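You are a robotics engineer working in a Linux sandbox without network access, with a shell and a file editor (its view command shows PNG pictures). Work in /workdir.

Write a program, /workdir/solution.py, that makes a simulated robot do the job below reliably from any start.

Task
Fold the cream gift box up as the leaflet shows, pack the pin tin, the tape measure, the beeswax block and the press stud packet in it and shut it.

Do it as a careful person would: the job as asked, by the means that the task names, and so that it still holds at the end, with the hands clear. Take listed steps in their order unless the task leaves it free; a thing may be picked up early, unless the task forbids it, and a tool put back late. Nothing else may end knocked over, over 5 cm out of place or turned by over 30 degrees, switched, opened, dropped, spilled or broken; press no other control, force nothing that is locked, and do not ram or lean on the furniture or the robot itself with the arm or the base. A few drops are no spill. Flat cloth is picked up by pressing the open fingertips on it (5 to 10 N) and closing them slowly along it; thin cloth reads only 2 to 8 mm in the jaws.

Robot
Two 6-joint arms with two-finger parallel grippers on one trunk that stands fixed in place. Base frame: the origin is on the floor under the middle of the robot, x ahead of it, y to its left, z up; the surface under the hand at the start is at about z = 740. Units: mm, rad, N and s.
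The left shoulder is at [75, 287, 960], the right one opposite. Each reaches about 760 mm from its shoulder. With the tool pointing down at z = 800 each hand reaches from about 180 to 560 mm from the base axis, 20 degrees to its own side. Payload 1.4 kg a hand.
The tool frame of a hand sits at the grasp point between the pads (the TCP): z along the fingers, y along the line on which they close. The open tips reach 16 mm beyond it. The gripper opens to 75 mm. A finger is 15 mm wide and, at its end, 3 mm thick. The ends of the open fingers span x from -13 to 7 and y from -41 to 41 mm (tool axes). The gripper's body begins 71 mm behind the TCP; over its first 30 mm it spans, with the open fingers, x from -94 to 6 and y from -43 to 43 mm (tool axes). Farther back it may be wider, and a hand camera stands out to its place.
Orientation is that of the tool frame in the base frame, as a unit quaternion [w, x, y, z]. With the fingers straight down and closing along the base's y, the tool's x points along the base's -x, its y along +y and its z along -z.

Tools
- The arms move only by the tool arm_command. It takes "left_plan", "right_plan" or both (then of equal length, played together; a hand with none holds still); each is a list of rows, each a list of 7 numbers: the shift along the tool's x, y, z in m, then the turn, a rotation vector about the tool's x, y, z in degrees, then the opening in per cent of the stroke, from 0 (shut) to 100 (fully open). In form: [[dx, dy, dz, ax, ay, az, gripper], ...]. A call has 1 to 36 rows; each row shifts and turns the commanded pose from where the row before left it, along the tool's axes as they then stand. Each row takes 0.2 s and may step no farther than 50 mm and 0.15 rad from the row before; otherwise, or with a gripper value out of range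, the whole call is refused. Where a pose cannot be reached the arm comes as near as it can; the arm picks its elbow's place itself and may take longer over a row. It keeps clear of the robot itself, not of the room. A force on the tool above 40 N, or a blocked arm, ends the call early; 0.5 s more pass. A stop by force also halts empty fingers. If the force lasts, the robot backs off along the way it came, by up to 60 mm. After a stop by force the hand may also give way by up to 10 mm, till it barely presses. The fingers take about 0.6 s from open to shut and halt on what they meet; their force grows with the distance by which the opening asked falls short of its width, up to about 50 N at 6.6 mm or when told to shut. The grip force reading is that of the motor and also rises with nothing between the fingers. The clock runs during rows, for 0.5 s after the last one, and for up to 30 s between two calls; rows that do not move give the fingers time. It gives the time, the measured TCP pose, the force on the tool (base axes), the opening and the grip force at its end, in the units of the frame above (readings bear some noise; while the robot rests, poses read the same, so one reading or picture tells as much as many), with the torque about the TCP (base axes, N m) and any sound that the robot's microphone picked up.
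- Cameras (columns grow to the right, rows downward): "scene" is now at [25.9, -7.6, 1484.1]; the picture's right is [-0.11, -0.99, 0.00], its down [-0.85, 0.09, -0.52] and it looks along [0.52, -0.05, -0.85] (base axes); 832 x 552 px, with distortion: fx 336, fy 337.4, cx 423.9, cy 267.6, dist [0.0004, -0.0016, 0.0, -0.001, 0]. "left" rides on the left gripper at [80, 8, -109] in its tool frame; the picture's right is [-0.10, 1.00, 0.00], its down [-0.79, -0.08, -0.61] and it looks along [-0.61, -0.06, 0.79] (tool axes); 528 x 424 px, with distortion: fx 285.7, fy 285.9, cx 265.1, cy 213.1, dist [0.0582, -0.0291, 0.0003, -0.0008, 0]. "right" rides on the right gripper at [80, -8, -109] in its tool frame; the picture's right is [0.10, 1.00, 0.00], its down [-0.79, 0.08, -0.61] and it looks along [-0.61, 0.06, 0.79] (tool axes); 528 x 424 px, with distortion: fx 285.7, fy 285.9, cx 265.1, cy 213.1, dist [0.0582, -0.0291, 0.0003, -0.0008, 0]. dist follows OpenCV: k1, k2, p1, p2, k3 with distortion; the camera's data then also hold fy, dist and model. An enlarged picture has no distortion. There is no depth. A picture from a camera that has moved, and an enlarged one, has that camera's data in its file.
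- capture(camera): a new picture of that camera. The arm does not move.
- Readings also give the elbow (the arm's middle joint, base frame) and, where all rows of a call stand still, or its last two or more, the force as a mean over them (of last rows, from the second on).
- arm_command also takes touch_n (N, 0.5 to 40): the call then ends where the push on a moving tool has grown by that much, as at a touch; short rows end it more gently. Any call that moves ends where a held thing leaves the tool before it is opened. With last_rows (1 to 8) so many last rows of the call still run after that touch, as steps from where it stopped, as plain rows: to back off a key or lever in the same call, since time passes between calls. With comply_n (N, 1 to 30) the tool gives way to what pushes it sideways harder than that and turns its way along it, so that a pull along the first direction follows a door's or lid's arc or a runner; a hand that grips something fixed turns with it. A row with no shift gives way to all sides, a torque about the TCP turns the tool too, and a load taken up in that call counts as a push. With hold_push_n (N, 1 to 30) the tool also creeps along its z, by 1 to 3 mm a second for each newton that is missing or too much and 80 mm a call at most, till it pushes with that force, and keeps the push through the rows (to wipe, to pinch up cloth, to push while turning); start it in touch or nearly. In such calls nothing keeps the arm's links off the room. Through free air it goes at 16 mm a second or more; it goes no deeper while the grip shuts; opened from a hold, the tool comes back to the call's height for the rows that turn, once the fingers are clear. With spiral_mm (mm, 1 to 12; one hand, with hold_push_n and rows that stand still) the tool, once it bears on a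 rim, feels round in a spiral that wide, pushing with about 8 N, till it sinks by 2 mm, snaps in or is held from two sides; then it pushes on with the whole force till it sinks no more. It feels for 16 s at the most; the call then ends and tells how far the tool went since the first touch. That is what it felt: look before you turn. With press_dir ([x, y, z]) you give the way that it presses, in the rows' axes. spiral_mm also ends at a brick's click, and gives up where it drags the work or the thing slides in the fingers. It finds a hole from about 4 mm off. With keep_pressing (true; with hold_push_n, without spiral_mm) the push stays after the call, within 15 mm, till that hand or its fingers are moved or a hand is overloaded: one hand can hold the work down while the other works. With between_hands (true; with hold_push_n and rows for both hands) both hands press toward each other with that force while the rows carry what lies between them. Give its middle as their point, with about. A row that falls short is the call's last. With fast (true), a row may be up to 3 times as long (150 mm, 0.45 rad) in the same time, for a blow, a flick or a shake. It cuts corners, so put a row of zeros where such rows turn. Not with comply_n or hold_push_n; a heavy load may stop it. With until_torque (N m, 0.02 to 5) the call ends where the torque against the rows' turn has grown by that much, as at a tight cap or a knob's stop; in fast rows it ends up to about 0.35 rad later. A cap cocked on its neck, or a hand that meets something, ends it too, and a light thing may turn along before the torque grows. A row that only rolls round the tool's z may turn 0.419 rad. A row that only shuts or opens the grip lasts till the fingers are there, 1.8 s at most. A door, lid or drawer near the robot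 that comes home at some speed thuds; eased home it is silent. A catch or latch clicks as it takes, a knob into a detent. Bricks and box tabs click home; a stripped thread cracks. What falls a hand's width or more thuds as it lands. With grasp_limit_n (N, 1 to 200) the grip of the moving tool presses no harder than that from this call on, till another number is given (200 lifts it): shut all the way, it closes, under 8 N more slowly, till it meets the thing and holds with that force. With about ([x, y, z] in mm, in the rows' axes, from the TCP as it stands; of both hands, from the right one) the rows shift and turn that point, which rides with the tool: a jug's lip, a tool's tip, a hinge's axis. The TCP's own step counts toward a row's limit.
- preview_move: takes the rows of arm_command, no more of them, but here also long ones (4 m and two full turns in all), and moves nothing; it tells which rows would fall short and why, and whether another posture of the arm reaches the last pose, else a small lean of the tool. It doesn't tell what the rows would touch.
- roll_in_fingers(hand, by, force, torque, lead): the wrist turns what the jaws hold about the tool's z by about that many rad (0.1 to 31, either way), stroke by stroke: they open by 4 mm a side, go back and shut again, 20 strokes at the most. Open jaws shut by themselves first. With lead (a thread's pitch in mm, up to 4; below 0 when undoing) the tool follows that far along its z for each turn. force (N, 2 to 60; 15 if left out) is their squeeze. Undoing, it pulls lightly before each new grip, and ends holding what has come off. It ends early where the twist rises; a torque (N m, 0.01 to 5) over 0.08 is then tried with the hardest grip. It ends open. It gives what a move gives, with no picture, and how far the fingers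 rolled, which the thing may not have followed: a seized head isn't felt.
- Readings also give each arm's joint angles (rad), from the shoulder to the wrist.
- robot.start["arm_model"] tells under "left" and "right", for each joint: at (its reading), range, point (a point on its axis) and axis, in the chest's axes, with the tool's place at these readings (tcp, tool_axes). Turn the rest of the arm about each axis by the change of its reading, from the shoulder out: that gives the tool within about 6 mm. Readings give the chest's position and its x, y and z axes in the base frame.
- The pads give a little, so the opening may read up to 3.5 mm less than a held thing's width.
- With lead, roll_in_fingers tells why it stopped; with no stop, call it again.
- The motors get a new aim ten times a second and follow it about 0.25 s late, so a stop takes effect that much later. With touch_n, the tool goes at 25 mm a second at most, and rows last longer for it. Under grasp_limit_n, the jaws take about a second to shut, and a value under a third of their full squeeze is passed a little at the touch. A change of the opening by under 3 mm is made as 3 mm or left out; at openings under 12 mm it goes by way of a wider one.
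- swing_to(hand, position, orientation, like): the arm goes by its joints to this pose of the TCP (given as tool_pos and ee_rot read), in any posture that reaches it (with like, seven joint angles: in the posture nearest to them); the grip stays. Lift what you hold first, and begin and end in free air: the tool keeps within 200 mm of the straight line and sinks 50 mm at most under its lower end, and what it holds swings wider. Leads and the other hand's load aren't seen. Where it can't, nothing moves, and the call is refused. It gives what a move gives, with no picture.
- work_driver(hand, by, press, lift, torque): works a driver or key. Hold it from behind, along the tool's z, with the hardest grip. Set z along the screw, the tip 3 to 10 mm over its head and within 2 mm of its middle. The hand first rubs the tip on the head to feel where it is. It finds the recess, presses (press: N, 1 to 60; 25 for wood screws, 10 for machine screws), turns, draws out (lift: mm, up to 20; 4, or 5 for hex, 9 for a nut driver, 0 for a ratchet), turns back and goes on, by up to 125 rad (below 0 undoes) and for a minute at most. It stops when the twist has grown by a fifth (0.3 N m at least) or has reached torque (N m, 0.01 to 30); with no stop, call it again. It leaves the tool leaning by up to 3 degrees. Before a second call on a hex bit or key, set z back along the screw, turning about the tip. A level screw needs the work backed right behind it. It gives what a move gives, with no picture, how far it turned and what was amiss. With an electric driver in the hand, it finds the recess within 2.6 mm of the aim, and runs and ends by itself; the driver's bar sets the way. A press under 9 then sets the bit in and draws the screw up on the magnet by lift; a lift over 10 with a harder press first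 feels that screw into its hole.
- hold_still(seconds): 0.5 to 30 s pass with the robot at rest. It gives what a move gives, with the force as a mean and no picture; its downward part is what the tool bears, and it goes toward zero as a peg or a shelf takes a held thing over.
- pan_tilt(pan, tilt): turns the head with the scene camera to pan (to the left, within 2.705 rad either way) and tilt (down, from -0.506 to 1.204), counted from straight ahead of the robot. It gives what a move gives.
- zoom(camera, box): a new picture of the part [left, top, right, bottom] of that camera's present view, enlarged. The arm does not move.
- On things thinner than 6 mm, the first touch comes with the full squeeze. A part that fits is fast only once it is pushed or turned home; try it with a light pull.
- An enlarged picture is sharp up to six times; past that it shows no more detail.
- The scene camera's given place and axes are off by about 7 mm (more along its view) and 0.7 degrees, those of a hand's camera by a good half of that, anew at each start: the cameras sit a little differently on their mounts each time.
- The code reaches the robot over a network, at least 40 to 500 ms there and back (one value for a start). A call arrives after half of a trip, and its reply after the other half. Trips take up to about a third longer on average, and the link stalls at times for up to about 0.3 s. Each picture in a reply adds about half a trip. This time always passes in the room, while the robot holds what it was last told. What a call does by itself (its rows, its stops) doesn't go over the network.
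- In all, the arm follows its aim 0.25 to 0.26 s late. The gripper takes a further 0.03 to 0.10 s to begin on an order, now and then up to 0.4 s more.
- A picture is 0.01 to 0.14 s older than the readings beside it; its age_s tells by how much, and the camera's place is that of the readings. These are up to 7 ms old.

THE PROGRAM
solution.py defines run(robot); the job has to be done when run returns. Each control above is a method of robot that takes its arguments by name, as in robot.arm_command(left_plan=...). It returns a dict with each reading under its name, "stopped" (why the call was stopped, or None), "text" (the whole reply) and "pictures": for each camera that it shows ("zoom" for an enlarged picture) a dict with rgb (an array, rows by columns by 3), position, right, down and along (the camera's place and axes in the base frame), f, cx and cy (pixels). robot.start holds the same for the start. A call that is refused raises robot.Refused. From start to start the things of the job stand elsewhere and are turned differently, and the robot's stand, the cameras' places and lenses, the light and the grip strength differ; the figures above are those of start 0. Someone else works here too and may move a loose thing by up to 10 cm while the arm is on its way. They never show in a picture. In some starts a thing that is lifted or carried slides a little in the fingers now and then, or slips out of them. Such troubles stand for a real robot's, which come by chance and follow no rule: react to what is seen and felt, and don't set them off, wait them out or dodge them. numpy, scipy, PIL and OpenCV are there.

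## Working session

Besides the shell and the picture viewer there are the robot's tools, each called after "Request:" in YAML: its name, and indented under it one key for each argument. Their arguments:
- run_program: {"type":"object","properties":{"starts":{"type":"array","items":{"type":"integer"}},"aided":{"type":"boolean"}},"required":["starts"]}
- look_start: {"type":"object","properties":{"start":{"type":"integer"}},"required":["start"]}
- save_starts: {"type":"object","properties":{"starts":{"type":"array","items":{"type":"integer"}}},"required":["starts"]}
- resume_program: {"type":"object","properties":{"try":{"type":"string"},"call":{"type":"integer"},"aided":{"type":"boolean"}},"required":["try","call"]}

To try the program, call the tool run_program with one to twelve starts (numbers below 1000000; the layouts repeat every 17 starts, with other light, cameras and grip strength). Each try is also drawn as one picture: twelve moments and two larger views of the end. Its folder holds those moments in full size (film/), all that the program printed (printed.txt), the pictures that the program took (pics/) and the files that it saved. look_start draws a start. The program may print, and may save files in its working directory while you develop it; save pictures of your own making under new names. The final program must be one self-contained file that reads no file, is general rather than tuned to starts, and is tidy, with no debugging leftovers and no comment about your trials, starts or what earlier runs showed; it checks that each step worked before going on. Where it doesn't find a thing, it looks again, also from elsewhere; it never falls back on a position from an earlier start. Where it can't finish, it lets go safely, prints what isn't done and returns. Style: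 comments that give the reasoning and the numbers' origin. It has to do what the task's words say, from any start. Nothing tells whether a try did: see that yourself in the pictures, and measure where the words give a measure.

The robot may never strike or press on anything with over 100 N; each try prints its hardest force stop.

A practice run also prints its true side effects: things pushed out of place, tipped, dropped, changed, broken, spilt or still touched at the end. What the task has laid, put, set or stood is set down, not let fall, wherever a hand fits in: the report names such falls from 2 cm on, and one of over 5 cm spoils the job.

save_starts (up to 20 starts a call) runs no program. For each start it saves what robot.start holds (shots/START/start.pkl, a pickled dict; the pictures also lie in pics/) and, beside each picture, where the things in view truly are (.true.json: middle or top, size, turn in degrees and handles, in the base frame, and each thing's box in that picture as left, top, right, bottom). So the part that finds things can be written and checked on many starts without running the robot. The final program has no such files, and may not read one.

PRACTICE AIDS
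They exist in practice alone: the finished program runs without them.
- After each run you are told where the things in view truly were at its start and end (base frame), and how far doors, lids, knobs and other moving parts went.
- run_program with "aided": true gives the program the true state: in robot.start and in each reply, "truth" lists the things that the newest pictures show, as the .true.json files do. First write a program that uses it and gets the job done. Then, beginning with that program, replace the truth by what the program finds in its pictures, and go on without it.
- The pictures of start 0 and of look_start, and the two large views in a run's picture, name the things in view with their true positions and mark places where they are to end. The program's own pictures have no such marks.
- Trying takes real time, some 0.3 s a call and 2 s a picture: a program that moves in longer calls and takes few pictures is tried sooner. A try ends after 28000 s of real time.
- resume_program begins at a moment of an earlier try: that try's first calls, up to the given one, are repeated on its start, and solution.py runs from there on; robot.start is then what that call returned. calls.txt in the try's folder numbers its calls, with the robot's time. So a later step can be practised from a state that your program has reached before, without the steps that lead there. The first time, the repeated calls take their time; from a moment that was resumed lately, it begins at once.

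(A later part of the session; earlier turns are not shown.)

Request:
run_program:
  starts: [3403,3414,3416,3401,3404,3407,3408,3411,3412,3415]
  aided: true

```text
start 3403: the program ran to its end; ended at 1575 s after 702 calls; force stops 0; side effects: none; picture: runs/080_start3403/film.png
truly, at the start (base frame, mm): cream gift box middle [480.0, -363.0, 741.0], turned 164.0 degrees; pin tin middle [583.0, -54.0, 749.0], turned -148.0 degrees; tape measure middle [390.0, -37.0, 750.0], turned -142.0 degrees; beeswax block middle [491.0, 38.0, 749.0], turned -112.0 degrees; press stud packet middle [460.0, 127.0, 749.0], turned -161.0 degrees; cream gift box right side middle [361.0, -329.0, 741.0], turned to 0.0 degrees (shut 90.0, open 0.0); cream gift box right front ear middle [390.0, -227.0, 741.0], turned to -0.0 degrees (shut 90.0, open 0.0); cream gift box right back ear middle [332.0, -432.0, 741.0], turned to 0.0 degrees (shut 90.0, open 0.0); cream gift box front wall middle [509.0, -260.0, 741.0], turned to -0.0 degrees (shut 90.0, open 0.0); cream gift box wall top middle [517.0, -232.0, 741.0], turned to -0.0 degrees (shut 90.0, open 0.0); cream gift box back wall middle [450.0, -467.0, 741.0], turned to -0.0 degrees (shut 90.0, open 0.0); cream gift box right lid wing middle [311.0, -538.0, 741.0], turned to 0.0 degrees (shut 90.0, open 0.0); cream gift box inner wall middle [525.0, -203.0, 741.0], turned to -0.0 degrees (shut 90.0, open 0.0); cream gift box lid middle [422.0, -566.0, 741.0], turned to 0.0 degrees (shut 90.0, open 0.0); cream gift box left side middle [598.0, -397.0, 741.0], turned to 0.0 degrees (shut 90.0, open 0.0); cream gift box left front ear middle [627.0, -295.0, 741.0], turned to -0.0 degrees (shut 90.0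, open 0.0)
truly, at the end (base frame, mm): cream gift box middle [370.0, -67.0, 741.0], turned 173.0 degrees; tape measure middle [336.0, -34.0, 752.0], turned 173.0 degrees; beeswax block middle [328.0, -96.0, 751.0], turned 173.0 degrees; press stud packet middle [406.0, -106.0, 751.0], turned 84.0 degrees; cream gift box back wall middle [361.0, -147.0, 769.0], turned to 87.9 degrees (shut 90.0, open 0.0); cream gift box right back ear middle [295.0, -136.0, 768.0], turned to 89.5 degrees (shut 90.0, open 0.0); cream gift box left back ear middle [427.0, -151.0, 768.0], turned to 89.5 degrees (shut 90.0, open 0.0); cream gift box wall top middle [379.0, 10.0, 796.0], turned to 88.3 degrees (shut 90.0, open 0.0); cream gift box front wall middle [379.0, 13.0, 769.0], turned to 89.5 degrees (shut 90.0, open 0.0); cream gift box inner wall middle [379.0, 8.0, 769.0], turned to 91.0 degrees (shut 90.0, open 0.0); cream gift box lid flap middle [378.0, 4.0, 766.0], turned to 85.5 degrees (shut 90.0, open 0.0)
truly, parts that move: cream gift box right side turns from 90 (shut) to 0 (open) degrees: 0 at the start, -1.1 to 159 on the way, 90.5 at the end; cream gift box right front ear turns from 90 (shut) to 0 (open) degrees: -0 at the start, -64.6 to 163.2 on the way, 89.6 at the end; cream gift box right back ear turns from 90 (shut) to 0 (open) degrees: 0 at the start, -64.5 to 161.5 on the way, 89.5 at the end; cream gift box front wall turns from 90 (shut) to 0 (open) degrees: -0 at the start, -4.7 to 90.6 on the way, 89.5 at the end; cream gift box wall top turns from 90 (shut) to 0 (open) degrees: -0 at the start, -0 to 102.5 on the way, 88.3 at the end; cream gift box back wall turns from 90 (shut) to 0 (open) degrees: -0 at the start, -3.2 to 90.5 on the way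, 87.9 at the end; cream gift box right lid wing turns from 90 (shut) to 0 (open) degrees: 0 at the start, -0.7 to 158.4 on the way, 94 at the end; cream gift box inner wall turns from 90 (shut) to 0 (open) degrees: -0 at the start, -0 to 106.6 on the way, 91 at the end
The box is folded, packed and shut.
calls 702 t 1574 cpu 59

start 3414: the program ran to its end; ended at 1450 s after 694 calls; force stops 0; side effects: none; picture: runs/080_start3414/film.png
truly, at the start (base frame, mm): cream gift box middle [483.0, -303.0, 741.0], turned 168.0 degrees; pin tin middle [528.0, 36.0, 749.0], turned 21.0 degrees; cream gift box inside top [483.0, -304.0, 742.0], turned 168.0 degrees; tape measure middle [499.0, 123.0, 750.0], turned -104.0 degrees; beeswax block middle [403.0, 155.0, 749.0], turned 100.0 degrees; press stud packet middle [610.0, 56.0, 749.0], turned 31.0 degrees; cream gift box right front ear middle [385.0, -173.0, 741.0], turned to -0.0 degrees (shut 90.0, open 0.0); cream gift box right side middle [363.0, -277.0, 741.0], turned to 0.0 degrees (shut 90.0, open 0.0); cream gift box front wall middle [506.0, -198.0, 741.0], turned to -0.0 degrees (shut 90.0, open 0.0); cream gift box right back ear middle [341.0, -382.0, 741.0], turned to 0.0 degrees (shut 90.0, open 0.0); cream gift box wall top middle [512.0, -169.0, 741.0], turned to -0.0 degrees (shut 90.0, open 0.0); cream gift box inner wall middle [518.0, -140.0, 741.0], turned to -0.0 degrees (shut 90.0, open 0.0); cream gift box back wall middle [461.0, -408.0, 741.0], turned to -0.0 degrees (shut 90.0, open 0.0); cream gift box right lid wing middle [327.0, -489.0, 741.0], turned to 0.0 degrees (shut 90.0, open 0.0); cream gift box left front ear middle [626.0, -224.0, 741.0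], turned to -0.0 degrees (shut 90.0, open 0.0); cream gift box left side middle [604.0, -328.0, 741.0], turned to 0.0 degrees (shut 90.0, open 0.0)
truly, at the end (base frame, mm): cream gift box middle [366.0, -61.0, 741.0], turned 174.0 degrees; tape measure middle [331.0, -32.0, 752.0], turned 171.0 degrees; cream gift box back wall middle [357.0, -141.0, 769.0], turned to 87.9 degrees (shut 90.0, open 0.0); cream gift box wall top middle [375.0, 16.0, 796.0], turned to 87.4 degrees (shut 90.0, open 0.0); cream gift box front wall middle [375.0, 18.0, 769.0], turned to 89.5 degrees (shut 90.0, open 0.0); cream gift box inner wall middle [375.0, 13.0, 769.0], turned to 91.8 degrees (shut 90.0, open 0.0); cream gift box lid flap middle [374.0, 9.0, 766.0], turned to 85.5 degrees (shut 90.0, open 0.0)
truly, parts that move: cream gift box right front ear turns from 90 (shut) to 0 (open) degrees: -0 at the start, -62 to 160.7 on the way, 89.6 at the end; cream gift box right side turns from 90 (shut) to 0 (open) degrees: 0 at the start, -1.5 to 158.3 on the way, 90.6 at the end; cream gift box front wall turns from 90 (shut) to 0 (open) degrees: -0 at the start, -4.8 to 90.6 on the way, 89.5 at the end; cream gift box right back ear turns from 90 (shut) to 0 (open) degrees: 0 at the start, -61.9 to 157.9 on the way, 89.6 at the end; cream gift box wall top turns from 90 (shut) to 0 (open) degrees: -0 at the start, -0 to 102.7 on the way, 87.4 at the end; cream gift box inner wall turns from 90 (shut) to 0 (open) degrees: -0 at the start, -0 to 107.2 on the way, 91.8 at the end; cream gift box back wall turns from 90 (shut) to 0 (open) degrees: -0 at the start, -1 to 90.5 on the way, 87.9 at the end; cream gift box right lid wing turns from 90 (shut) to 0 (open) degrees: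 0 at the start, -0.7 to 158.4 on the way, 92.6 at the end
The box is folded, packed and shut.
calls 694 t 1450 cpu 58

start 3416: the program ran to its end; ended at 1329 s after 660 calls; force stops 0; side effects: none; picture: runs/080_start3416/film.png
truly, at the start (base frame, mm): cream gift box middle [507.0, -151.0, 741.0], turned 166.0 degrees; pin tin middle [397.0, 346.0, 749.0], turned 56.0 degrees; cream gift box inside top [507.0, -152.0, 742.0], turned 166.0 degrees; tape measure middle [413.0, 259.0, 750.0], turned 92.0 degrees; beeswax block middle [515.0, 148.0, 749.0], turned 62.0 degrees; press stud packet middle [418.0, 163.0, 749.0], turned -55.0 degrees; cream gift box right side middle [388.0, -121.0, 741.0], turned to 0.0 degrees (shut 90.0, open 0.0); cream gift box right front ear middle [414.0, -17.0, 741.0], turned to -0.0 degrees (shut 90.0, open 0.0); cream gift box right back ear middle [362.0, -224.0, 741.0], turned to 0.0 degrees (shut 90.0, open 0.0); cream gift box right lid wing middle [344.0, -331.0, 741.0], turned to 0.0 degrees (shut 90.0, open 0.0); cream gift box front wall middle [534.0, -47.0, 741.0], turned to -0.0 degrees (shut 90.0, open 0.0); cream gift box back wall middle [481.0, -255.0, 741.0], turned to -0.0 degrees (shut 90.0, open 0.0); cream gift box inner wall middle [548.0, 11.0, 741.0], turned to -0.0 degrees (shut 90.0, open 0.0); cream gift box wall top middle [541.0, -18.0, 741.0], turned to -0.0 degrees (shut 90.0, open 0.0); cream gift box lid middle [456.0, -355.0, 741.0], turned to 0.0 degrees (shut 90.0, open 0.0)
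truly, at the end (base frame, mm): tape measure middle [330.0, -32.0, 752.0], turned -5.0 degrees; cream gift box back wall middle [355.0, -144.0, 769.0], turned to 87.9 degrees (shut 90.0, open 0.0); cream gift box wall top middle [374.0, 13.0, 796.0], turned to 87.4 degrees (shut 90.0, open 0.0); cream gift box front wall middle [374.0, 15.0, 769.0], turned to 89.5 degrees (shut 90.0, open 0.0); cream gift box inner wall middle [373.0, 10.0, 769.0], turned to 91.9 degrees (shut 90.0, open 0.0); cream gift box lid flap middle [373.0, 7.0, 766.0], turned to 85.5 degrees (shut 90.0, open 0.0)
truly, parts that move: cream gift box right side turns from 90 (shut) to 0 (open) degrees: 0 at the start, -0.5 to 158.8 on the way, 90.5 at the end; cream gift box right front ear turns from 90 (shut) to 0 (open) degrees: -0 at the start, -63.9 to 163.5 on the way, 89.6 at the end; cream gift box right back ear turns from 90 (shut) to 0 (open) degrees: 0 at the start, -63.8 to 155.7 on the way, 89.5 at the end; cream gift box right lid wing turns from 90 (shut) to 0 (open) degrees: 0 at the start, -0.8 to 158.8 on the way, 93.4 at the end; cream gift box front wall turns from 90 (shut) to 0 (open) degrees: -0 at the start, -4.3 to 90.7 on the way, 89.5 at the end; cream gift box back wall turns from 90 (shut) to 0 (open) degrees: -0 at the start, -2.5 to 90.5 on the way, 87.9 at the end; cream gift box inner wall turns from 90 (shut) to 0 (open) degrees: -0 at the start, -0 to 107.1 on the way, 91.9 at the end; cream gift box wall top turns from 90 (shut) to 0 (open) degrees: -0 at the start, -0 to 102.3 on the way, 87.4 at the end
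The box is folded, packed and shut.
calls 660 t 1329 cpu 56

start 3401: the program ran to its end; ended at 1334 s after 621 calls; force stops 0; side effects: none; picture: runs/080_start3401/film.png
truly, at the start (base frame, mm): cream gift box middle [390.0, -72.0, 741.0], turned -171.0 degrees; pin tin middle [363.0, 257.0, 749.0], turned -130.0 degrees; cream gift box inside top [390.0, -73.0, 742.0], turned -171.0 degrees; tape measure middle [277.0, 201.0, 750.0], turned 71.0 degrees; beeswax block middle [636.0, 234.0, 749.0], turned 78.0 degrees; press stud packet middle [453.0, 190.0, 749.0], turned 133.0 degrees; cream gift box right side middle [268.0, -91.0, 741.0], turned to 0.0 degrees (shut 90.0, open 0.0); cream gift box right back ear middle [285.0, -196.0, 741.0], turned to 0.0 degrees (shut 90.0, open 0.0); cream gift box right front ear middle [251.0, 14.0, 741.0], turned to -0.0 degrees (shut 90.0, open 0.0); cream gift box back wall middle [407.0, -177.0, 741.0], turned to -0.0 degrees (shut 90.0, open 0.0); cream gift box front wall middle [373.0, 34.0, 741.0], turned to -0.0 degrees (shut 90.0, open 0.0); cream gift box inner wall middle [364.0, 93.0, 741.0], turned to -0.0 degrees (shut 90.0, open 0.0); cream gift box wall top middle [368.0, 64.0, 741.0], turned to -0.0 degrees (shut 90.0, open 0.0); cream gift box left side middle [512.0, -52.0, 741.0], turned to 0.0 degrees (shut 90.0, open 0.0); cream gift box right lid wing middle [311.0, -301.0, 741.0], turned to 0.0 degrees (shut 90.0, open 0.0); cream gift box lid middle [423.0, -280.0, 741.0], turned to 0.0 degrees (shut 90.0, open 0.0)
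truly, at the end (base frame, mm): cream gift box middle [355.0, -69.0, 741.0], turned 173.0 degrees; tape measure middle [320.0, -39.0, 752.0], turned 21.0 degrees; press stud packet middle [391.0, -106.0, 751.0], turned 83.0 degrees; cream gift box back wall middle [345.0, -149.0, 769.0], turned to 87.9 degrees (shut 90.0, open 0.0); cream gift box right back ear middle [279.0, -137.0, 768.0], turned to 90.0 degrees (shut 90.0, open 0.0); cream gift box left back ear middle [412.0, -154.0, 768.0], turned to 89.5 degrees (shut 90.0, open 0.0); cream gift box wall top middle [365.0, 8.0, 796.0], turned to 88.3 degrees (shut 90.0, open 0.0); cream gift box front wall middle [365.0, 11.0, 769.0], turned to 89.5 degrees (shut 90.0, open 0.0); cream gift box inner wall middle [364.0, 5.0, 769.0], turned to 91.0 degrees (shut 90.0, open 0.0); cream gift box lid flap middle [364.0, 2.0, 766.0], turned to 85.6 degrees (shut 90.0, open 0.0); cream gift box lid middle [354.0, -74.0, 793.0], turned to 94.3 degrees (shut 90.0, open 0.0)
truly, parts that move: cream gift box right side turns from 90 (shut) to 0 (open) degrees: 0 at the start, 0 to 156.6 on the way, 90.5 at the end; cream gift box right back ear turns from 90 (shut) to 0 (open) degrees: 0 at the start, -56.3 to 162.7 on the way, 90 at the end; cream gift box right front ear turns from 90 (shut) to 0 (open) degrees: -0 at the start, -56.1 to 161.6 on the way, 89.6 at the end; cream gift box back wall turns from 90 (shut) to 0 (open) degrees: -0 at the start, -4.6 to 90.6 on the way, 87.9 at the end; cream gift box front wall turns from 90 (shut) to 0 (open) degrees: -0 at the start, -4.2 to 90.6 on the way, 89.5 at the end; cream gift box inner wall turns from 90 (shut) to 0 (open) degrees: -0 at the start, -0 to 100.5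 on the way, 91 at the end; cream gift box wall top turns from 90 (shut) to 0 (open) degrees: -0 at the start, -0 to 102.3 on the way, 88.3 at the end; cream gift box left side turns from 90 (shut) to 0 (open) degrees: 0 at the start, 0 to 148.8 on the way, 89.6 at the end
The box is folded, packed and shut.
calls 621 t 1334 cpu 51

start 3404: the program ran to its end; ended at 1418 s after 633 calls; force stops 0; side effects: none; picture: runs/080_start3404/film.png
truly, at the start (base frame, mm): cream gift box middle [430.0, -228.0, 741.0], turned 151.0 degrees; pin tin middle [330.0, 142.0, 749.0], turned -143.0 degrees; cream gift box inside top [430.0, -229.0, 742.0], turned 151.0 degrees; tape measure middle [538.0, 242.0, 750.0], turned 146.0 degrees; beeswax block middle [278.0, -45.0, 749.0], turned -81.0 degrees; press stud packet middle [559.0, 126.0, 749.0], turned 48.0 degrees; cream gift box right side middle [322.0, -168.0, 741.0], turned to 0.0 degrees (shut 90.0, open 0.0); cream gift box right front ear middle [375.0, -75.0, 741.0], turned to -0.0 degrees (shut 90.0, open 0.0); cream gift box right back ear middle [271.0, -261.0, 741.0], turned to 0.0 degrees (shut 90.0, open 0.0); cream gift box front wall middle [483.0, -135.0, 741.0], turned to -0.0 degrees (shut 90.0, open 0.0); cream gift box wall top middle [497.0, -109.0, 741.0], turned to -0.0 degrees (shut 90.0, open 0.0); cream gift box inner wall middle [512.0, -83.0, 741.0], turned to -0.0 degrees (shut 90.0, open 0.0); cream gift box back wall middle [378.0, -322.0, 741.0], turned to -0.0 degrees (shut 90.0, open 0.0); cream gift box right lid wing middle [226.0, -359.0, 741.0], turned to 0.0 degrees (shut 90.0, open 0.0); cream gift box left side middle [538.0, -289.0, 741.0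], turned to 0.0 degrees (shut 90.0, open 0.0); cream gift box left front ear middle [590.0, -196.0, 741.0], turned to -0.0 degrees (shut 90.0, open 0.0)
truly, at the end (base frame, mm): tape measure middle [341.0, -37.0, 752.0], turned 49.0 degrees; cream gift box back wall middle [362.0, -150.0, 769.0], turned to 87.9 degrees (shut 90.0, open 0.0); cream gift box wall top middle [382.0, 7.0, 796.0], turned to 87.3 degrees (shut 90.0, open 0.0); cream gift box right front ear middle [316.0, 15.0, 768.0], turned to 89.6 degrees (shut 90.0, open 0.0); cream gift box front wall middle [383.0, 9.0, 769.0], turned to 89.5 degrees (shut 90.0, open 0.0); cream gift box inner wall middle [382.0, 4.0, 769.0], turned to 92.0 degrees (shut 90.0, open 0.0); cream gift box lid flap middle [381.0, 0.0, 766.0], turned to 85.6 degrees (shut 90.0, open 0.0); cream gift box lid middle [372.0, -76.0, 793.0], turned to 94.3 degrees (shut 90.0, open 0.0)
truly, parts that move: cream gift box right side turns from 90 (shut) to 0 (open) degrees: 0 at the start, 0 to 159 on the way, 90.5 at the end; cream gift box right front ear turns from 90 (shut) to 0 (open) degrees: -0 at the start, -64.7 to 162.1 on the way, 89.6 at the end; cream gift box right back ear turns from 90 (shut) to 0 (open) degrees: 0 at the start, -64.7 to 153.1 on the way, 89.6 at the end; cream gift box front wall turns from 90 (shut) to 0 (open) degrees: -0 at the start, -4.9 to 90.6 on the way, 89.5 at the end; cream gift box wall top turns from 90 (shut) to 0 (open) degrees: -0 at the start, -0 to 102.6 on the way, 87.3 at the end; cream gift box inner wall turns from 90 (shut) to 0 (open) degrees: -0 at the start, -0 to 107.4 on the way, 92 at the end; cream gift box back wall turns from 90 (shut) to 0 (open) degrees: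 -0 at the start, -3.4 to 90.5 on the way, 87.9 at the end; cream gift box right lid wing turns from 90 (shut) to 0 (open) degrees: 0 at the start, -1 to 157.7 on the way, 93.5 at the end
The box is folded, packed and shut.
calls 633 t 1418 cpu 51

start 3407: the program ran to its end; ended at 1678 s after 671 calls; force stops 0; side effects: none; picture: runs/080_start3407/film.png
truly, at the start (base frame, mm): cream gift box middle [467.0, -157.0, 741.0], turned -171.0 degrees; pin tin middle [629.0, 119.0, 749.0], turned 33.0 degrees; cream gift box inside top [467.0, -158.0, 742.0], turned -171.0 degrees; tape measure middle [406.0, 159.0, 750.0], turned 128.0 degrees; beeswax block middle [521.0, 103.0, 749.0], turned 46.0 degrees; press stud packet middle [519.0, 200.0, 749.0], turned 127.0 degrees; cream gift box right front ear middle [329.0, -71.0, 741.0], turned to -0.0 degrees (shut 90.0, open 0.0); cream gift box right side middle [345.0, -176.0, 741.0], turned to 0.0 degrees (shut 90.0, open 0.0); cream gift box inner wall middle [441.0, 8.0, 741.0], turned to -0.0 degrees (shut 90.0, open 0.0); cream gift box front wall middle [450.0, -51.0, 741.0], turned to -0.0 degrees (shut 90.0, open 0.0); cream gift box wall top middle [446.0, -21.0, 741.0], turned to -0.0 degrees (shut 90.0, open 0.0); cream gift box right back ear middle [362.0, -281.0, 741.0], turned to 0.0 degrees (shut 90.0, open 0.0); cream gift box left front ear middle [572.0, -32.0, 741.0], turned to -0.0 degrees (shut 90.0, open 0.0); cream gift box back wall middle [484.0, -263.0, 741.0], turned to -0.0 degrees (shut 90.0, open 0.0); cream gift box left side middle [589.0, -138.0, 741.0], turned to 0.0 degrees (shut 90.0, open 0.0); cream gift box right lid wing middle [388.0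, -387.0, 741.0], turned to 0.0 degrees (shut 90.0, open 0.0)
truly, at the end (base frame, mm): cream gift box middle [350.0, -76.0, 741.0], turned 171.0 degrees; tape measure middle [319.0, -41.0, 752.0], turned 41.0 degrees; cream gift box back wall middle [338.0, -156.0, 769.0], turned to 88.0 degrees (shut 90.0, open 0.0); cream gift box wall top middle [362.0, 1.0, 796.0], turned to 87.7 degrees (shut 90.0, open 0.0); cream gift box front wall middle [362.0, 3.0, 769.0], turned to 89.5 degrees (shut 90.0, open 0.0); cream gift box inner wall middle [362.0, -2.0, 769.0], turned to 91.5 degrees (shut 90.0, open 0.0); cream gift box lid flap middle [361.0, -5.0, 766.0], turned to 85.5 degrees (shut 90.0, open 0.0)
truly, parts that move: cream gift box right front ear turns from 90 (shut) to 0 (open) degrees: -0 at the start, -47.5 to 164.5 on the way, 89.6 at the end; cream gift box right side turns from 90 (shut) to 0 (open) degrees: 0 at the start, -1.9 to 154.4 on the way, 91.3 at the end; cream gift box inner wall turns from 90 (shut) to 0 (open) degrees: -0 at the start, -0 to 106.7 on the way, 91.5 at the end; cream gift box front wall turns from 90 (shut) to 0 (open) degrees: -0 at the start, -4.1 to 90.6 on the way, 89.5 at the end; cream gift box wall top turns from 90 (shut) to 0 (open) degrees: -0 at the start, -0 to 102.4 on the way, 87.7 at the end; cream gift box right back ear turns from 90 (shut) to 0 (open) degrees: 0 at the start, -47.6 to 162.6 on the way, 90.9 at the end; cream gift box left front ear turns from 90 (shut) to 0 (open) degrees: -0 at the start, -32.6 to 161.5 on the way, 89.6 at the end; cream gift box back wall turns from 90 (shut) to 0 (open) degrees: -0 at the start, -3.4 to 90.6 on the way, 88 at the end
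The box is folded, packed and shut.
calls 671 t 1677 cpu 58

start 3408: the program ran to its end; ended at 1266 s after 621 calls; force stops 0; side effects: none; picture: runs/080_start3408/film.png
truly, at the start (base frame, mm): cream gift box middle [407.0, -252.0, 741.0], turned 166.0 degrees; pin tin middle [579.0, -42.0, 749.0], turned -148.0 degrees; cream gift box inside top [406.0, -253.0, 742.0], turned 166.0 degrees; tape measure middle [575.0, 141.0, 750.0], turned 59.0 degrees; beeswax block middle [300.0, 233.0, 749.0], turned -117.0 degrees; press stud packet middle [430.0, 175.0, 749.0], turned -170.0 degrees; cream gift box right front ear middle [314.0, -118.0, 741.0], turned to -0.0 degrees (shut 90.0, open 0.0); cream gift box right side middle [287.0, -221.0, 741.0], turned to 0.0 degrees (shut 90.0, open 0.0); cream gift box front wall middle [433.0, -148.0, 741.0], turned to -0.0 degrees (shut 90.0, open 0.0); cream gift box wall top middle [441.0, -119.0, 741.0], turned to -0.0 degrees (shut 90.0, open 0.0); cream gift box inner wall middle [448.0, -91.0, 741.0], turned to -0.0 degrees (shut 90.0, open 0.0); cream gift box right back ear middle [261.0, -324.0, 741.0], turned to 0.0 degrees (shut 90.0, open 0.0); cream gift box back wall middle [380.0, -356.0, 741.0], turned to -0.0 degrees (shut 90.0, open 0.0); cream gift box left front ear middle [553.0, -179.0, 741.0], turned to -0.0 degrees (shut 90.0, open 0.0); cream gift box left side middle [526.0, -283.0, 741.0], turned to 0.0 degrees (shut 90.0, open 0.0); cream gift box right lid wing middle [243.0, -431.0, 741.0], turned to 0.0 degrees (shut 90.0, open 0.0)
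truly, at the end (base frame, mm): tape measure middle [339.0, -43.0, 752.0], turned -23.0 degrees; cream gift box back wall middle [358.0, -155.0, 769.0], turned to 87.9 degrees (shut 90.0, open 0.0); cream gift box wall top middle [382.0, 1.0, 796.0], turned to 88.3 degrees (shut 90.0, open 0.0); cream gift box front wall middle [383.0, 3.0, 769.0], turned to 89.5 degrees (shut 90.0, open 0.0); cream gift box inner wall middle [382.0, -2.0, 769.0], turned to 90.9 degrees (shut 90.0, open 0.0); cream gift box lid flap middle [381.0, -5.0, 766.0], turned to 85.5 degrees (shut 90.0, open 0.0); cream gift box lid middle [369.0, -81.0, 793.0], turned to 94.4 degrees (shut 90.0, open 0.0)
truly, parts that move: cream gift box right front ear turns from 90 (shut) to 0 (open) degrees: -0 at the start, -67.2 to 163.8 on the way, 89.6 at the end; cream gift box right side turns from 90 (shut) to 0 (open) degrees: 0 at the start, 0 to 159.8 on the way, 90.5 at the end; cream gift box front wall turns from 90 (shut) to 0 (open) degrees: -0 at the start, -4.5 to 90.6 on the way, 89.5 at the end; cream gift box wall top turns from 90 (shut) to 0 (open) degrees: -0 at the start, -0 to 102.3 on the way, 88.3 at the end; cream gift box inner wall turns from 90 (shut) to 0 (open) degrees: -0 at the start, -0 to 96.1 on the way, 90.9 at the end; cream gift box right back ear turns from 90 (shut) to 0 (open) degrees: 0 at the start, -67.1 to 151.2 on the way, 89.6 at the end; cream gift box back wall turns from 90 (shut) to 0 (open) degrees: -0 at the start, -4 to 90.5 on the way, 87.9 at the end; cream gift box left front ear turns from 90 (shut) to 0 (open) degrees: -0 at the start, -23.8 to 162.3 on the way, 89.6 at the end
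The box is folded, packed and shut.
calls 621 t 1266 cpu 52

start 3411: the program ran to its end; ended at 1250 s after 611 calls; force stops 0; side effects: none; picture: runs/080_start3411/film.png
truly, at the start (base frame, mm): cream gift box middle [472.0, -11.0, 741.0], turned -164.0 degrees; pin tin middle [345.0, 363.0, 749.0], turned -165.0 degrees; cream gift box inside top [472.0, -12.0, 742.0], turned -164.0 degrees; tape measure middle [533.0, 329.0, 750.0], turned -32.0 degrees; beeswax block middle [611.0, 355.0, 749.0], turned 113.0 degrees; press stud packet middle [615.0, 272.0, 749.0], turned -83.0 degrees; cream gift box right side middle [353.0, -45.0, 741.0], turned to 0.0 degrees (shut 90.0, open 0.0); cream gift box right front ear middle [323.0, 57.0, 741.0], turned to -0.0 degrees (shut 90.0, open 0.0); cream gift box right back ear middle [383.0, -148.0, 741.0], turned to 0.0 degrees (shut 90.0, open 0.0); cream gift box front wall middle [442.0, 92.0, 741.0], turned to -0.0 degrees (shut 90.0, open 0.0); cream gift box inner wall middle [425.0, 149.0, 741.0], turned to -0.0 degrees (shut 90.0, open 0.0); cream gift box wall top middle [433.0, 121.0, 741.0], turned to -0.0 degrees (shut 90.0, open 0.0); cream gift box back wall middle [502.0, -114.0, 741.0], turned to -0.0 degrees (shut 90.0, open 0.0); cream gift box right lid wing middle [423.0, -249.0, 741.0], turned to 0.0 degrees (shut 90.0, open 0.0); cream gift box left front ear middle [560.0, 126.0, 741.0], turned to -0.0 degrees (shut 90.0, open 0.0); cream gift box left side middle [590.0, 24.0, 741.0], turned to 0.0 degrees (shut 90.0, open 0.0)
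truly, at the end (base frame, mm): tape measure middle [331.0, -37.0, 752.0], turned -131.0 degrees; cream gift box back wall middle [356.0, -150.0, 769.0], turned to 88.0 degrees (shut 90.0, open 0.0); cream gift box wall top middle [377.0, 7.0, 796.0], turned to 87.1 degrees (shut 90.0, open 0.0); cream gift box front wall middle [377.0, 9.0, 769.0], turned to 89.5 degrees (shut 90.0, open 0.0); cream gift box inner wall middle [376.0, 4.0, 769.0], turned to 92.1 degrees (shut 90.0, open 0.0); cream gift box lid flap middle [376.0, 0.0, 766.0], turned to 85.6 degrees (shut 90.0, open 0.0)
truly, parts that move: cream gift box right side turns from 90 (shut) to 0 (open) degrees: 0 at the start, -0.5 to 157.1 on the way, 90.4 at the end; cream gift box right front ear turns from 90 (shut) to 0 (open) degrees: -0 at the start, -58 to 161 on the way, 89.6 at the end; cream gift box right back ear turns from 90 (shut) to 0 (open) degrees: 0 at the start, -58 to 161.6 on the way, 90 at the end; cream gift box front wall turns from 90 (shut) to 0 (open) degrees: -0 at the start, -4.7 to 90.6 on the way, 89.5 at the end; cream gift box inner wall turns from 90 (shut) to 0 (open) degrees: -0 at the start, -0 to 106.8 on the way, 92.1 at the end; cream gift box wall top turns from 90 (shut) to 0 (open) degrees: -0 at the start, -0 to 102.2 on the way, 87.1 at the end; cream gift box back wall turns from 90 (shut) to 0 (open) degrees: -0 at the start, -3.9 to 90.5 on the way, 88 at the end; cream gift box right lid wing turns from 90 (shut) to 0 (open) degrees: 0 at the start, -1.2 to 158 on the way, 93.2 at the end
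The box is folded, packed and shut.
calls 611 t 1250 cpu 54

start 3412: the program ran to its end; ended at 1051 s after 562 calls; force stops 0; side effects: none; picture: runs/080_start3412/film.png
truly, at the start (base frame, mm): cream gift box middle [444.0, -202.0, 741.0], turned -177.0 degrees; pin tin middle [348.0, 62.0, 749.0], turned 178.0 degrees; cream gift box inside top [444.0, -203.0, 742.0], turned -177.0 degrees; tape measure middle [510.0, 22.0, 750.0], turned 82.0 degrees; beeswax block middle [268.0, 118.0, 749.0], turned -98.0 degrees; press stud packet middle [431.0, 98.0, 749.0], turned -67.0 degrees; cream gift box right front ear middle [315.0, -101.0, 741.0], turned to -0.0 degrees (shut 90.0, open 0.0); cream gift box right side middle [320.0, -208.0, 741.0], turned to 0.0 degrees (shut 90.0, open 0.0); cream gift box front wall middle [438.0, -95.0, 741.0], turned to -0.0 degrees (shut 90.0, open 0.0); cream gift box wall top middle [437.0, -65.0, 741.0], turned to -0.0 degrees (shut 90.0, open 0.0); cream gift box inner wall middle [436.0, -36.0, 741.0], turned to -0.0 degrees (shut 90.0, open 0.0); cream gift box right back ear middle [326.0, -314.0, 741.0], turned to 0.0 degrees (shut 90.0, open 0.0); cream gift box back wall middle [449.0, -309.0, 741.0], turned to -0.0 degrees (shut 90.0, open 0.0); cream gift box left front ear middle [562.0, -89.0, 741.0], turned to -0.0 degrees (shut 90.0, open 0.0); cream gift box left side middle [567.0, -196.0, 741.0], turned to 0.0 degrees (shut 90.0, open 0.0); cream gift box right lid wing middle [340.0, -422.0, 741.0], turned to 0.0 degrees (shut 90.0, open 0.0)
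truly, at the end (base frame, mm): cream gift box middle [389.0, -109.0, 741.0], turned -167.0 degrees; pin tin middle [343.0, 171.0, 749.0], turned -161.0 degrees; cream gift box inside top [389.0, -110.0, 742.0], turned -167.0 degrees; tape measure middle [509.0, 156.0, 750.0], turned 94.0 degrees; beeswax block middle [357.0, 261.0, 749.0], turned -6.0 degrees; press stud packet middle [439.0, 208.0, 749.0], turned -14.0 degrees; cream gift box right lid wing middle [326.0, -343.0, 741.0], turned to 0.0 degrees (shut 90.0, open 0.0); cream gift box lid flap middle [459.0, -411.0, 741.0], turned to 0.0 degrees (shut 90.0, open 0.0); cream gift box lid middle [436.0, -314.0, 741.0], turned to -0.0 degrees (shut 90.0, open 0.0); cream gift box right back ear middle [341.0, -200.0, 768.0], turned to 88.1 degrees (shut 90.0, open 0.0); cream gift box back wall middle [413.0, -213.0, 741.0], turned to 0.0 degrees (shut 90.0, open 0.0); cream gift box left lid wing middle [548.0, -292.0, 741.0], turned to 0.0 degrees (shut 90.0, open 0.0); cream gift box right side middle [295.0, -130.0, 769.0], turned to 90.5 degrees (shut 90.0, open 0.0); cream gift box left back ear middle [471.0, -166.0, 768.0], turned to 94.3 degrees (shut 90.0, open 0.0); cream gift box wall top middle [361.0, 9.0, 781.0], turned to 31.3 degrees (shut 90.0, open 0.0); cream gift box inner wall middle [366.0, -13.0, 797.0], turned to 75.1 degrees (shut 90.0, open 0.0)
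truly, parts that move: cream gift box right front ear turns from 90 (shut) to 0 (open) degrees: -0 at the start, -61.4 to 162.2 on the way, 88.3 at the end; cream gift box right side turns from 90 (shut) to 0 (open) degrees: 0 at the start, 0 to 158.1 on the way, 90.5 at the end; cream gift box front wall turns from 90 (shut) to 0 (open) degrees: -0 at the start, -5 to 92.1 on the way, 43 at the end; cream gift box wall top turns from 90 (shut) to 0 (open) degrees: -0 at the start, -0 to 59.4 on the way, 31.3 at the end; cream gift box inner wall turns from 90 (shut) to 0 (open) degrees: -0 at the start, -0 to 125.3 on the way, 75.1 at the end; cream gift box right back ear turns from 90 (shut) to 0 (open) degrees: 0 at the start, -61.4 to 149.7 on the way, 88.1 at the end; cream gift box back wall turns from 90 (shut) to 0 (open) degrees: -0 at the start, -1.9 to 1.3 on the way, 0 at the end; cream gift box left front ear turns from 90 (shut) to 0 (open) degrees: -0 at the start, -28.4 to 163 on the way, 88.2 at the end
Trying to roll the inner wall over and lock its tabs: the tabs have not clicked into their slots
Trying to roll the inner wall over and lock its tabs: the inner wall does not roll over
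Trying to roll the inner wall over and lock its tabs: the inner wall does not roll over
Not done: roll the inner wall over and lock its tabs; fold up the back wall with the lid; fold in the lid's near wing; fold in the lid's far wing; fold in the lid's flap; set the tray ready for packing; pack the four things; shut the lid
calls 562 t 1051 cpu 40

start 3415: the program ran to its end; ended at 1363 s after 648 calls; force stops 0; side effects: none; picture: runs/080_start3415/film.png
truly, at the start (base frame, mm): cream gift box middle [478.0, -244.0, 741.0], turned 168.0 degrees; pin tin middle [545.0, 70.0, 749.0], turned 156.0 degrees; tape measure middle [388.0, 189.0, 750.0], turned 121.0 degrees; beeswax block middle [343.0, 13.0, 749.0], turned 147.0 degrees; press stud packet middle [629.0, 165.0, 749.0], turned 149.0 degrees; cream gift box right front ear middle [379.0, -115.0, 741.0], turned to -0.0 degrees (shut 90.0, open 0.0); cream gift box right side middle [357.0, -219.0, 741.0], turned to 0.0 degrees (shut 90.0, open 0.0); cream gift box right back ear middle [336.0, -323.0, 741.0], turned to 0.0 degrees (shut 90.0, open 0.0); cream gift box front wall middle [500.0, -139.0, 741.0], turned to -0.0 degrees (shut 90.0, open 0.0); cream gift box wall top middle [506.0, -110.0, 741.0], turned to -0.0 degrees (shut 90.0, open 0.0); cream gift box inner wall middle [512.0, -81.0, 741.0], turned to -0.0 degrees (shut 90.0, open 0.0); cream gift box back wall middle [456.0, -349.0, 741.0], turned to -0.0 degrees (shut 90.0, open 0.0); cream gift box right lid wing middle [323.0, -431.0, 741.0], turned to 0.0 degrees (shut 90.0, open 0.0); cream gift box left front ear middle [621.0, -165.0, 741.0], turned to -0.0 degrees (shut 90.0, open 0.0); cream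 gift box left side middle [599.0, -270.0, 741.0], turned to 0.0 degrees (shut 90.0, open 0.0); cream gift box lid middle [435.0, -451.0, 741.0], turned to 0.0 degrees (shut 90.0, open 0.0)
truly, at the end (base frame, mm): cream gift box middle [368.0, -67.0, 741.0], turned 172.0 degrees; pin tin middle [412.0, -41.0, 751.0], turned 95.0 degrees; tape measure middle [335.0, -35.0, 752.0], turned 38.0 degrees; press stud packet middle [403.0, -110.0, 751.0], turned 82.0 degrees; cream gift box back wall middle [356.0, -147.0, 769.0], turned to 87.9 degrees (shut 90.0, open 0.0); cream gift box wall top middle [379.0, 9.0, 796.0], turned to 87.2 degrees (shut 90.0, open 0.0); cream gift box front wall middle [380.0, 11.0, 769.0], turned to 89.5 degrees (shut 90.0, open 0.0); cream gift box inner wall middle [379.0, 6.0, 769.0], turned to 92.0 degrees (shut 90.0, open 0.0); cream gift box lid flap middle [378.0, 3.0, 766.0], turned to 85.5 degrees (shut 90.0, open 0.0)
truly, parts that move: cream gift box right front ear turns from 90 (shut) to 0 (open) degrees: -0 at the start, -61.7 to 162.3 on the way, 89.6 at the end; cream gift box right side turns from 90 (shut) to 0 (open) degrees: 0 at the start, -0.8 to 158.2 on the way, 90.5 at the end; cream gift box right back ear turns from 90 (shut) to 0 (open) degrees: 0 at the start, -61.6 to 152.1 on the way, 89.5 at the end; cream gift box front wall turns from 90 (shut) to 0 (open) degrees: -0 at the start, -4.1 to 90.9 on the way, 89.5 at the end; cream gift box wall top turns from 90 (shut) to 0 (open) degrees: -0 at the start, -0 to 102.3 on the way, 87.2 at the end; cream gift box inner wall turns from 90 (shut) to 0 (open) degrees: -0 at the start, -0 to 106.8 on the way, 92 at the end; cream gift box back wall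 turns from 90 (shut) to 0 (open) degrees: -0 at the start, -2.7 to 90.5 on the way, 87.9 at the end; cream gift box right lid wing turns from 90 (shut) to 0 (open) degrees: 0 at the start, -0.7 to 159.5 on the way, 94.1 at the end
The box is folded, packed and shut.
calls 648 t 1363 cpu 55
```

```bash
cd /workdir; grep -n 'STEP' runs/080_start3412/log.txt | tail -8; awk '/STEP 11/{p=1} p' runs/080_start3412/log.txt | grep -E 'LOOK|STEP' | head -8; awk '/STEP 13/{p=1} p' runs/080_start3412/log.txt | cut -c1-165 | head -75
```

```text
338:== STEP 8 fold in the near back ear (call 275, cpu 25)
373:== STEP 9 fold in the far back ear (call 304, cpu 27)
395:== STEP 10 fold in the near front ear (call 323, cpu 29)
434:== STEP 11 fold in the far front ear (call 356, cpu 31)
455:== STEP 12 fold up the front wall (call 374, cpu 32)
482:== STEP 13 roll the inner wall over and lock its tabs (call 399, cpu 34)
563:== STEP 13 roll the inner wall over and lock its tabs (call 467, cpu 34)
632:== STEP 13 roll the inner wall over and lock its tabs (call 515, cpu 37)
== STEP 11 fold in the far front ear (call 356, cpu 31)
   LOOK [ 377.9 -111.    11.9] d[-9.1 -7.  -1.1] ffe:90>105/94 near:90>90/84 nfe:97>97/95 nbe:87>86/88
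== STEP 12 fold up the front wall (call 374, cpu 32)
   LOOK [ 377.5 -111.6   12.1] d[-9.5 -7.6 -0.9] front:30>40/38 ffe:105>100/94 near:90>90/84 nfe:97>94/95 nbe:86>90/88
== STEP 13 roll the inner wall over and lock its tabs (call 399, cpu 34)
== STEP 13 roll the inner wall over and lock its tabs (call 467, cpu 34)
   LOOK [ 378.9 -113.5   12. ] d[-9.1 -7.5 -1. ] front:40>52/52 rim:0>29/31 inner:0>4/75 ffe:100>54/90 nfe:94>54/90 nbe:90>91/88
   LOOK [ 378.9 -113.5   12. ] d[-9.1 -7.5 -1. ] rim:29>34/31 inner:4>-0/75 ffe:54>54/90 nfe:54>54/90 nbe:91>89/88
== STEP 13 roll the inner wall over and lock its tabs (call 399, cpu 34)
-- roll_inner_wall (call 399)
400 805 roll_inner_wall  L[ -4 204 105] e[-4.2  0.9 -2.7] f w7.0 
401 807 roll_inner_wall  L[  0 184  40] e[ 0.5 -3.9  0.4] f w7.0 
402 808 roll_inner_wall  L[ -3 186  38] e[-2.7 -1.4 -1.1] f w7.0 
403 809 roll_inner_wall  L[  2 185  40] e[ 1.9 -2.7  0.8] f w7.0 
404 810 roll_inner_wall  L[ -2 186  39] e[-2.  -1.6  0.1] f w7.0 
405 815 roll_inner_wall  L[ 0 78 92] e[-0.2 -5.6  4.1] f[-0.  -1.8 -0.3] w7.0  inner=4 rim=4 front=91
406 817 roll_inner_wall  L[ 2 69 92] e[ 2.2 -8.6  7.4] f[-0.  -2.1 -0.9] w23.2  inner=11 rim=12 ffe=101 nfe=99
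407 818 roll_inner_wall  L[ 1 67 85] e[ 1.3 -8.9  8.8] f[-0.  -1.5 -1.2] w38.3  inner=14 rim=18 front=92 ffe=108 nfe=106
408 819 roll_inner_wall  L[ 1 67 77] e[ 0.9 -9.8  6.9] f[-0.  -1.8 -2.1] w49.3  rim=27 ffe=111 nfe=108
409 820 roll_inner_wall  L[ 1 63 71] e[  0.5 -10.3   4.3] f[-0.  -1.9 -3.3] w49.3  rim=38
410 821 roll_inner_wall  L[ 0 61 64] e[  0.  -10.3   1.7] f[-0.  -1.5 -4.1] w49.3  rim=50 ffe=103 nfe=102
411 822 roll_inner_wall  L[ 0 58 57] e[-0.4 -8.4  0.4] f[-0.  -1.5 -4.5] w49.3  inner=18 rim=58 front=91 ffe=100 nfe=100
412 823 roll_inner_wall  L[-1 58 51] e[-0.8 -7.8  0.1] f[-0.  -1.5 -4.8] w49.3  inner=37 rim=52
413 825 roll_inner_wall  L[-1 59 48] e[-0.6 -6.7  2.6] f[-0.  -1.5 -5. ] w45.5  inner=45 rim=50 ffe=98 nfe=98 near=85
414 826 roll_inner_wall  L[-1 60 47] e[-0.8 -4.3  3.6] f[-0.  -1.5 -5.4] w41.8  inner=53 rim=46 far=85
415 827 roll_inner_wall  L[-1 62 45] e[-1.  -2.4  3.9] f[-0.  -1.5 -5.8] w39.1  rim=44 inner=60 ffe=97 nfe=97
416 828 roll_inner_wall  L[-1 64 34] e[-1.   0.3 -5.3] f[-0.  -1.5 -6. ] w35.1  rim=59 inner=66 front=90 ffe=93 nfe=93 near=87 far=87
417 829 roll_inner_wall  L[-2 69 18] e[ -1.7   1.9 -10.1] f[-0.  -1.5 -7. ] w25.2  inner=96 rim=58 ffe=91 nfe=91 near=88 far=88
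418 831 roll_inner_wall  L[-1 69  4] e[ -1.2   1.4 -14.1] f[-0.  -1.5 -8. ] w25.2  inner=101
419 833 roll_inner_wall  L[-2 72  2] e[-1.9  1.5 -3.4] f[-0.  -1.5 -2. ] w18.3  inner=110 rim=56 ffe=91 nfe=91
420 834 roll_inner_wall  L[-2 73  1] e[-1.8  1.3 -3.7] f[-0.  -1.5 -2. ] w15.7  inner=113
421 835 roll_inner_wall  L[-2 75  1] e[-1.8  1.4 -3.7] f[-0.  -1.5 -2. ] w11.0  inner=117 rim=58
422 837 roll_inner_wall  L[-2 77  1] e[-1.7  0.7 -3.8] f[-0.  -1.5 -2. ] w8.1  inner=122 rim=55 ffe=90 nfe=90
423 839 roll_inner_wall  L[-2 78  1] e[-1.6 -0.5 -3.8] f[-0.  -1.5 -2. ] w5.8  inner=124
424 840 roll_inner_wall  L[-1 78  1] e[-1.  -2.1 -3.9] f[-0.  -1.5 -2. ] w5.5 
-- lock_tabs (call 424)
425 841 lock_tabs  L[-2 78  1] e[-2.2  0.  -0.7] f w5.5 
426 843 lock_tabs  L[-2 78  1] e[-1.7 -0.5 -0.6] f w14.5  inner=121 rim=53
427 844 lock_tabs  L[-2 76  9] e[-2.4 -2.3 -5.4] f w14.5  inner=120 rim=50
428 847 lock_tabs  L[-3 80  8] e[-3.4  2.3 -5.7] f w6.1  inner=125 rim=55
429 848 lock_tabs  L[-3 79  8] e[-2.6  1.9 -4.4] f[ 0.  0. -5.] w6.1 
430 850 lock_tabs  L[-3 79  7] e[-3.   2.2 -5.3] f[ 0.  0. -9.] w6.1  inner=124
431 851 lock_tabs  L[-3 79  6] e[-3.1  2.1 -5.8] f[  0.   0. -12.] w6.1  rim=56
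432 853 lock_tabs  L[-4 79  1] e[ -3.6   2.3 -10.6] f[  0.   0. -15.] w6.4 
433 854 lock_tabs  L[-4 78  2] e[ 0.4 -1.1  1.7] f w6.1 
434 855 lock_tabs  L[-3 78  3] e[ 1.1 -1.4  2.1] f w14.2  inner=122 rim=52
435 857 lock_tabs  L[-4 76  8] e[-3.9 -1.7 -5.6] f w14.2  inner=121 rim=50
436 860 lock_tabs  L[-4 80 10] e[-4.   2.7 -4.2] f w5.8  inner=125 rim=54
437 861 lock_tabs  L[-4 79  9] e[-3.7  2.1 -3.4] f[ 0.  0. -5.] w5.8 
438 862 lock_tabs  L[-4 80  8] e[-3.7  2.4 -4.2] f[ 0.  0. -9.] w5.8  inner=124 rim=55
439 864 lock_tabs  L[-4 80  7] e[-3.8  2.6 -4.7] f[  0.   0. -12.] w5.8 
440 865 lock_tabs  L[-4 80  7] e[-4.4  2.6 -5.4] f[  0.   0. -15.] w5.8  rim=56
441 866 lock_tabs  L[-4 79  8] e[-0.9 -1.5  2.3] f w5.8  inner=124
442 868 lock_tabs  L[-4 78  9] e[-0.7 -2.5  2.9] f w13.9  inner=122 rim=52
443 870 lock_tabs  L[-25  75  12] e[10.  -3.1 -2.4] f w13.9  rim=48
444 873 lock_tabs  L[-28  78  12] e[ 7.5  1.3 -2.2] f w6.1  inner=125 rim=55
445 874 lock_tabs  L[-28  78  11] e[ 6.9  1.2 -1. ] f[ 0.  0. -5.] w6.1 
446 876 lock_tabs  L[-28  79  10] e[ 6.7  1.4 -1.8] f[ 0.  0. -9.] w6.1  inner=124
447 877 lock_tabs  L[-28  79   8] e[ 6.8  1.8 -4.4] f[  0.   0. -12.] w6.1  rim=56
448 878 lock_tabs  L[-29  79   2] e[ 6.2  2.1 -9.6] f[  0.   0. -15.] w6.4 
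449 880 lock_tabs  L[-29  78   3] e[ 0.6 -0.7  0.9] f w6.1 
450 881 lock_tabs  L[-29  76   3] e[ 0.3 -2.8  1.2] f w14.2  inner=121 rim=51
451 884 lock_tabs  L[23 75 17] e[-11.6  -2.5   3. ] f w14.2  inner=121 front=90 rim=47
452 887 lock_tabs  L[24 79 17] e[-10.9   1.9   3.1] f w6.1  inner=125 rim=55
453 888 lock_tabs  L[24 79 16] e[-11.3   1.7   3.9] f[ 0.  0. -5.] w6.1 
454 890 lock_tabs  L[24 79 13] e[-11.3   2.1   1.3] f[ 0.  0. -9.] w6.1  inner=124
455 891 lock_tabs  L[24 79  8] e[-10.9   2.1  -4.5] f[  0.   0. -12.] w6.1  rim=56
456 892 lock_tabs  L[25 80 -2] e[-10.1   2.4 -13.6] f[  0.   0. -15.] w6.4 
457 894 lock_tabs  L[24 78 -1] e[-1.8 -2.5  1.7] f w6.1 
458 896 lock_tabs  L[24 78  0] e[-1.3 -2.1  2.1] f w24.1  inner=119 rim=50
459 898 lock_tabs  L[35 78 89] e[ 0.3  1.7 -1.4] f w24.1  inner=75 rim=31 front=52
Traceback (most recent call last):
  File "solution.py", line 1996, in g
    try: f()
         ~^^
  File "solution.py", line 1588, in inner_wall
    raise Trouble("the tabs have not clicked into their slots")
<run_path>.Trouble: the tabs have not clicked into their slots

PRINT Trying to roll the inner wall over and lock its tabs: the tabs have not clicked into their slots
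-- stand_back (call 459)
460 899 stand_back  L[36 76 92] e[-0.7 -2.9  2.7] f w24.1 
461 901 stand_back  L[37 75 92] e[-0.1 -3.3  3.3] f w40.0 
```

```bash
cd /workdir; for d in runs/080_start*; do echo "$d: $(awk '/STEP 13/{exit} {print}' $d/log.txt | grep -oE ' (near|far|nfe|ffe|nbe|fbe)=-?[0-9]+' | awk -F= '{a[$1]=$2} END{for(k in a) printf "%s=%s",k,a[k]}') | lifts $(grep -c -e '-- lift_wall' $d/log.txt) pushes $(grep -c -e '-- push_wall' $d/log.txt) ears $(grep -c -e '-- fold_ear' $d/log.txt) bends $(grep -c -e '-- bend' $d/log.txt) picks $(grep -c -e '-- pick' $d/log.txt) $(grep -oE ' (nw|fw)=[0-9]+' $d/log.txt | tr -d '\n' | cut -c1-100)"; done
```

```text
runs/080_start3401:  far=88 fbe=96 near=89 nbe=96 ffe=96 nfe=95 | lifts 2 pushes 2 ears 4 bends 3 picks 5  nw=157 nw=92 fw=2 fw=162 fw=96
runs/080_start3403:  far=86 fbe=91 near=89 nbe=92 ffe=93 nfe=97 | lifts 2 pushes 2 ears 4 bends 3 picks 8  nw=158 nw=94 fw=1 fw=160 fw=94
runs/080_start3404:  far=89 fbe=96 near=87 nbe=91 ffe=95 nfe=96 | lifts 2 pushes 2 ears 4 bends 3 picks 6  nw=157 nw=94 fw=161 fw=162 fw=94
runs/080_start3407:  far=87 fbe=96 near=91 nbe=96 ffe=96 nfe=98 | lifts 2 pushes 2 ears 4 bends 3 picks 7  nw=159 nw=94 fw=161 fw=93
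runs/080_start3408:  far=87 fbe=96 near=88 nbe=89 ffe=96 nfe=97 | lifts 2 pushes 2 ears 4 bends 3 picks 5  nw=160 nw=93 fw=1 fw=161 fw=161 fw=94
runs/080_start3411:  far=88 fbe=95 near=88 nbe=92 ffe=96 nfe=95 | lifts 2 pushes 2 ears 4 bends 3 picks 4  nw=158 nw=94 fw=162 fw=95
runs/080_start3412:  far=85 fbe=94 near=84 nbe=88 ffe=94 nfe=95 | lifts 2 pushes 2 ears 4 bends 0 picks 4 
runs/080_start3414:  far=90 fbe=94 near=89 nbe=94 ffe=95 nfe=95 | lifts 2 pushes 2 ears 4 bends 3 picks 8  nw=158 nw=93 fw=162 fw=94
runs/080_start3415:  far=84 fbe=96 near=88 nbe=90 ffe=95 nfe=96 | lifts 2 pushes 2 ears 4 bends 3 picks 6  nw=159 nw=94 fw=160 fw=161 fw=94
runs/080_start3416:  far=86 fbe=94 near=87 nbe=92 ffe=94 nfe=97 | lifts 2 pushes 2 ears 4 bends 3 picks 6  nw=158 nw=94 fw=161 fw=161 fw=94
```

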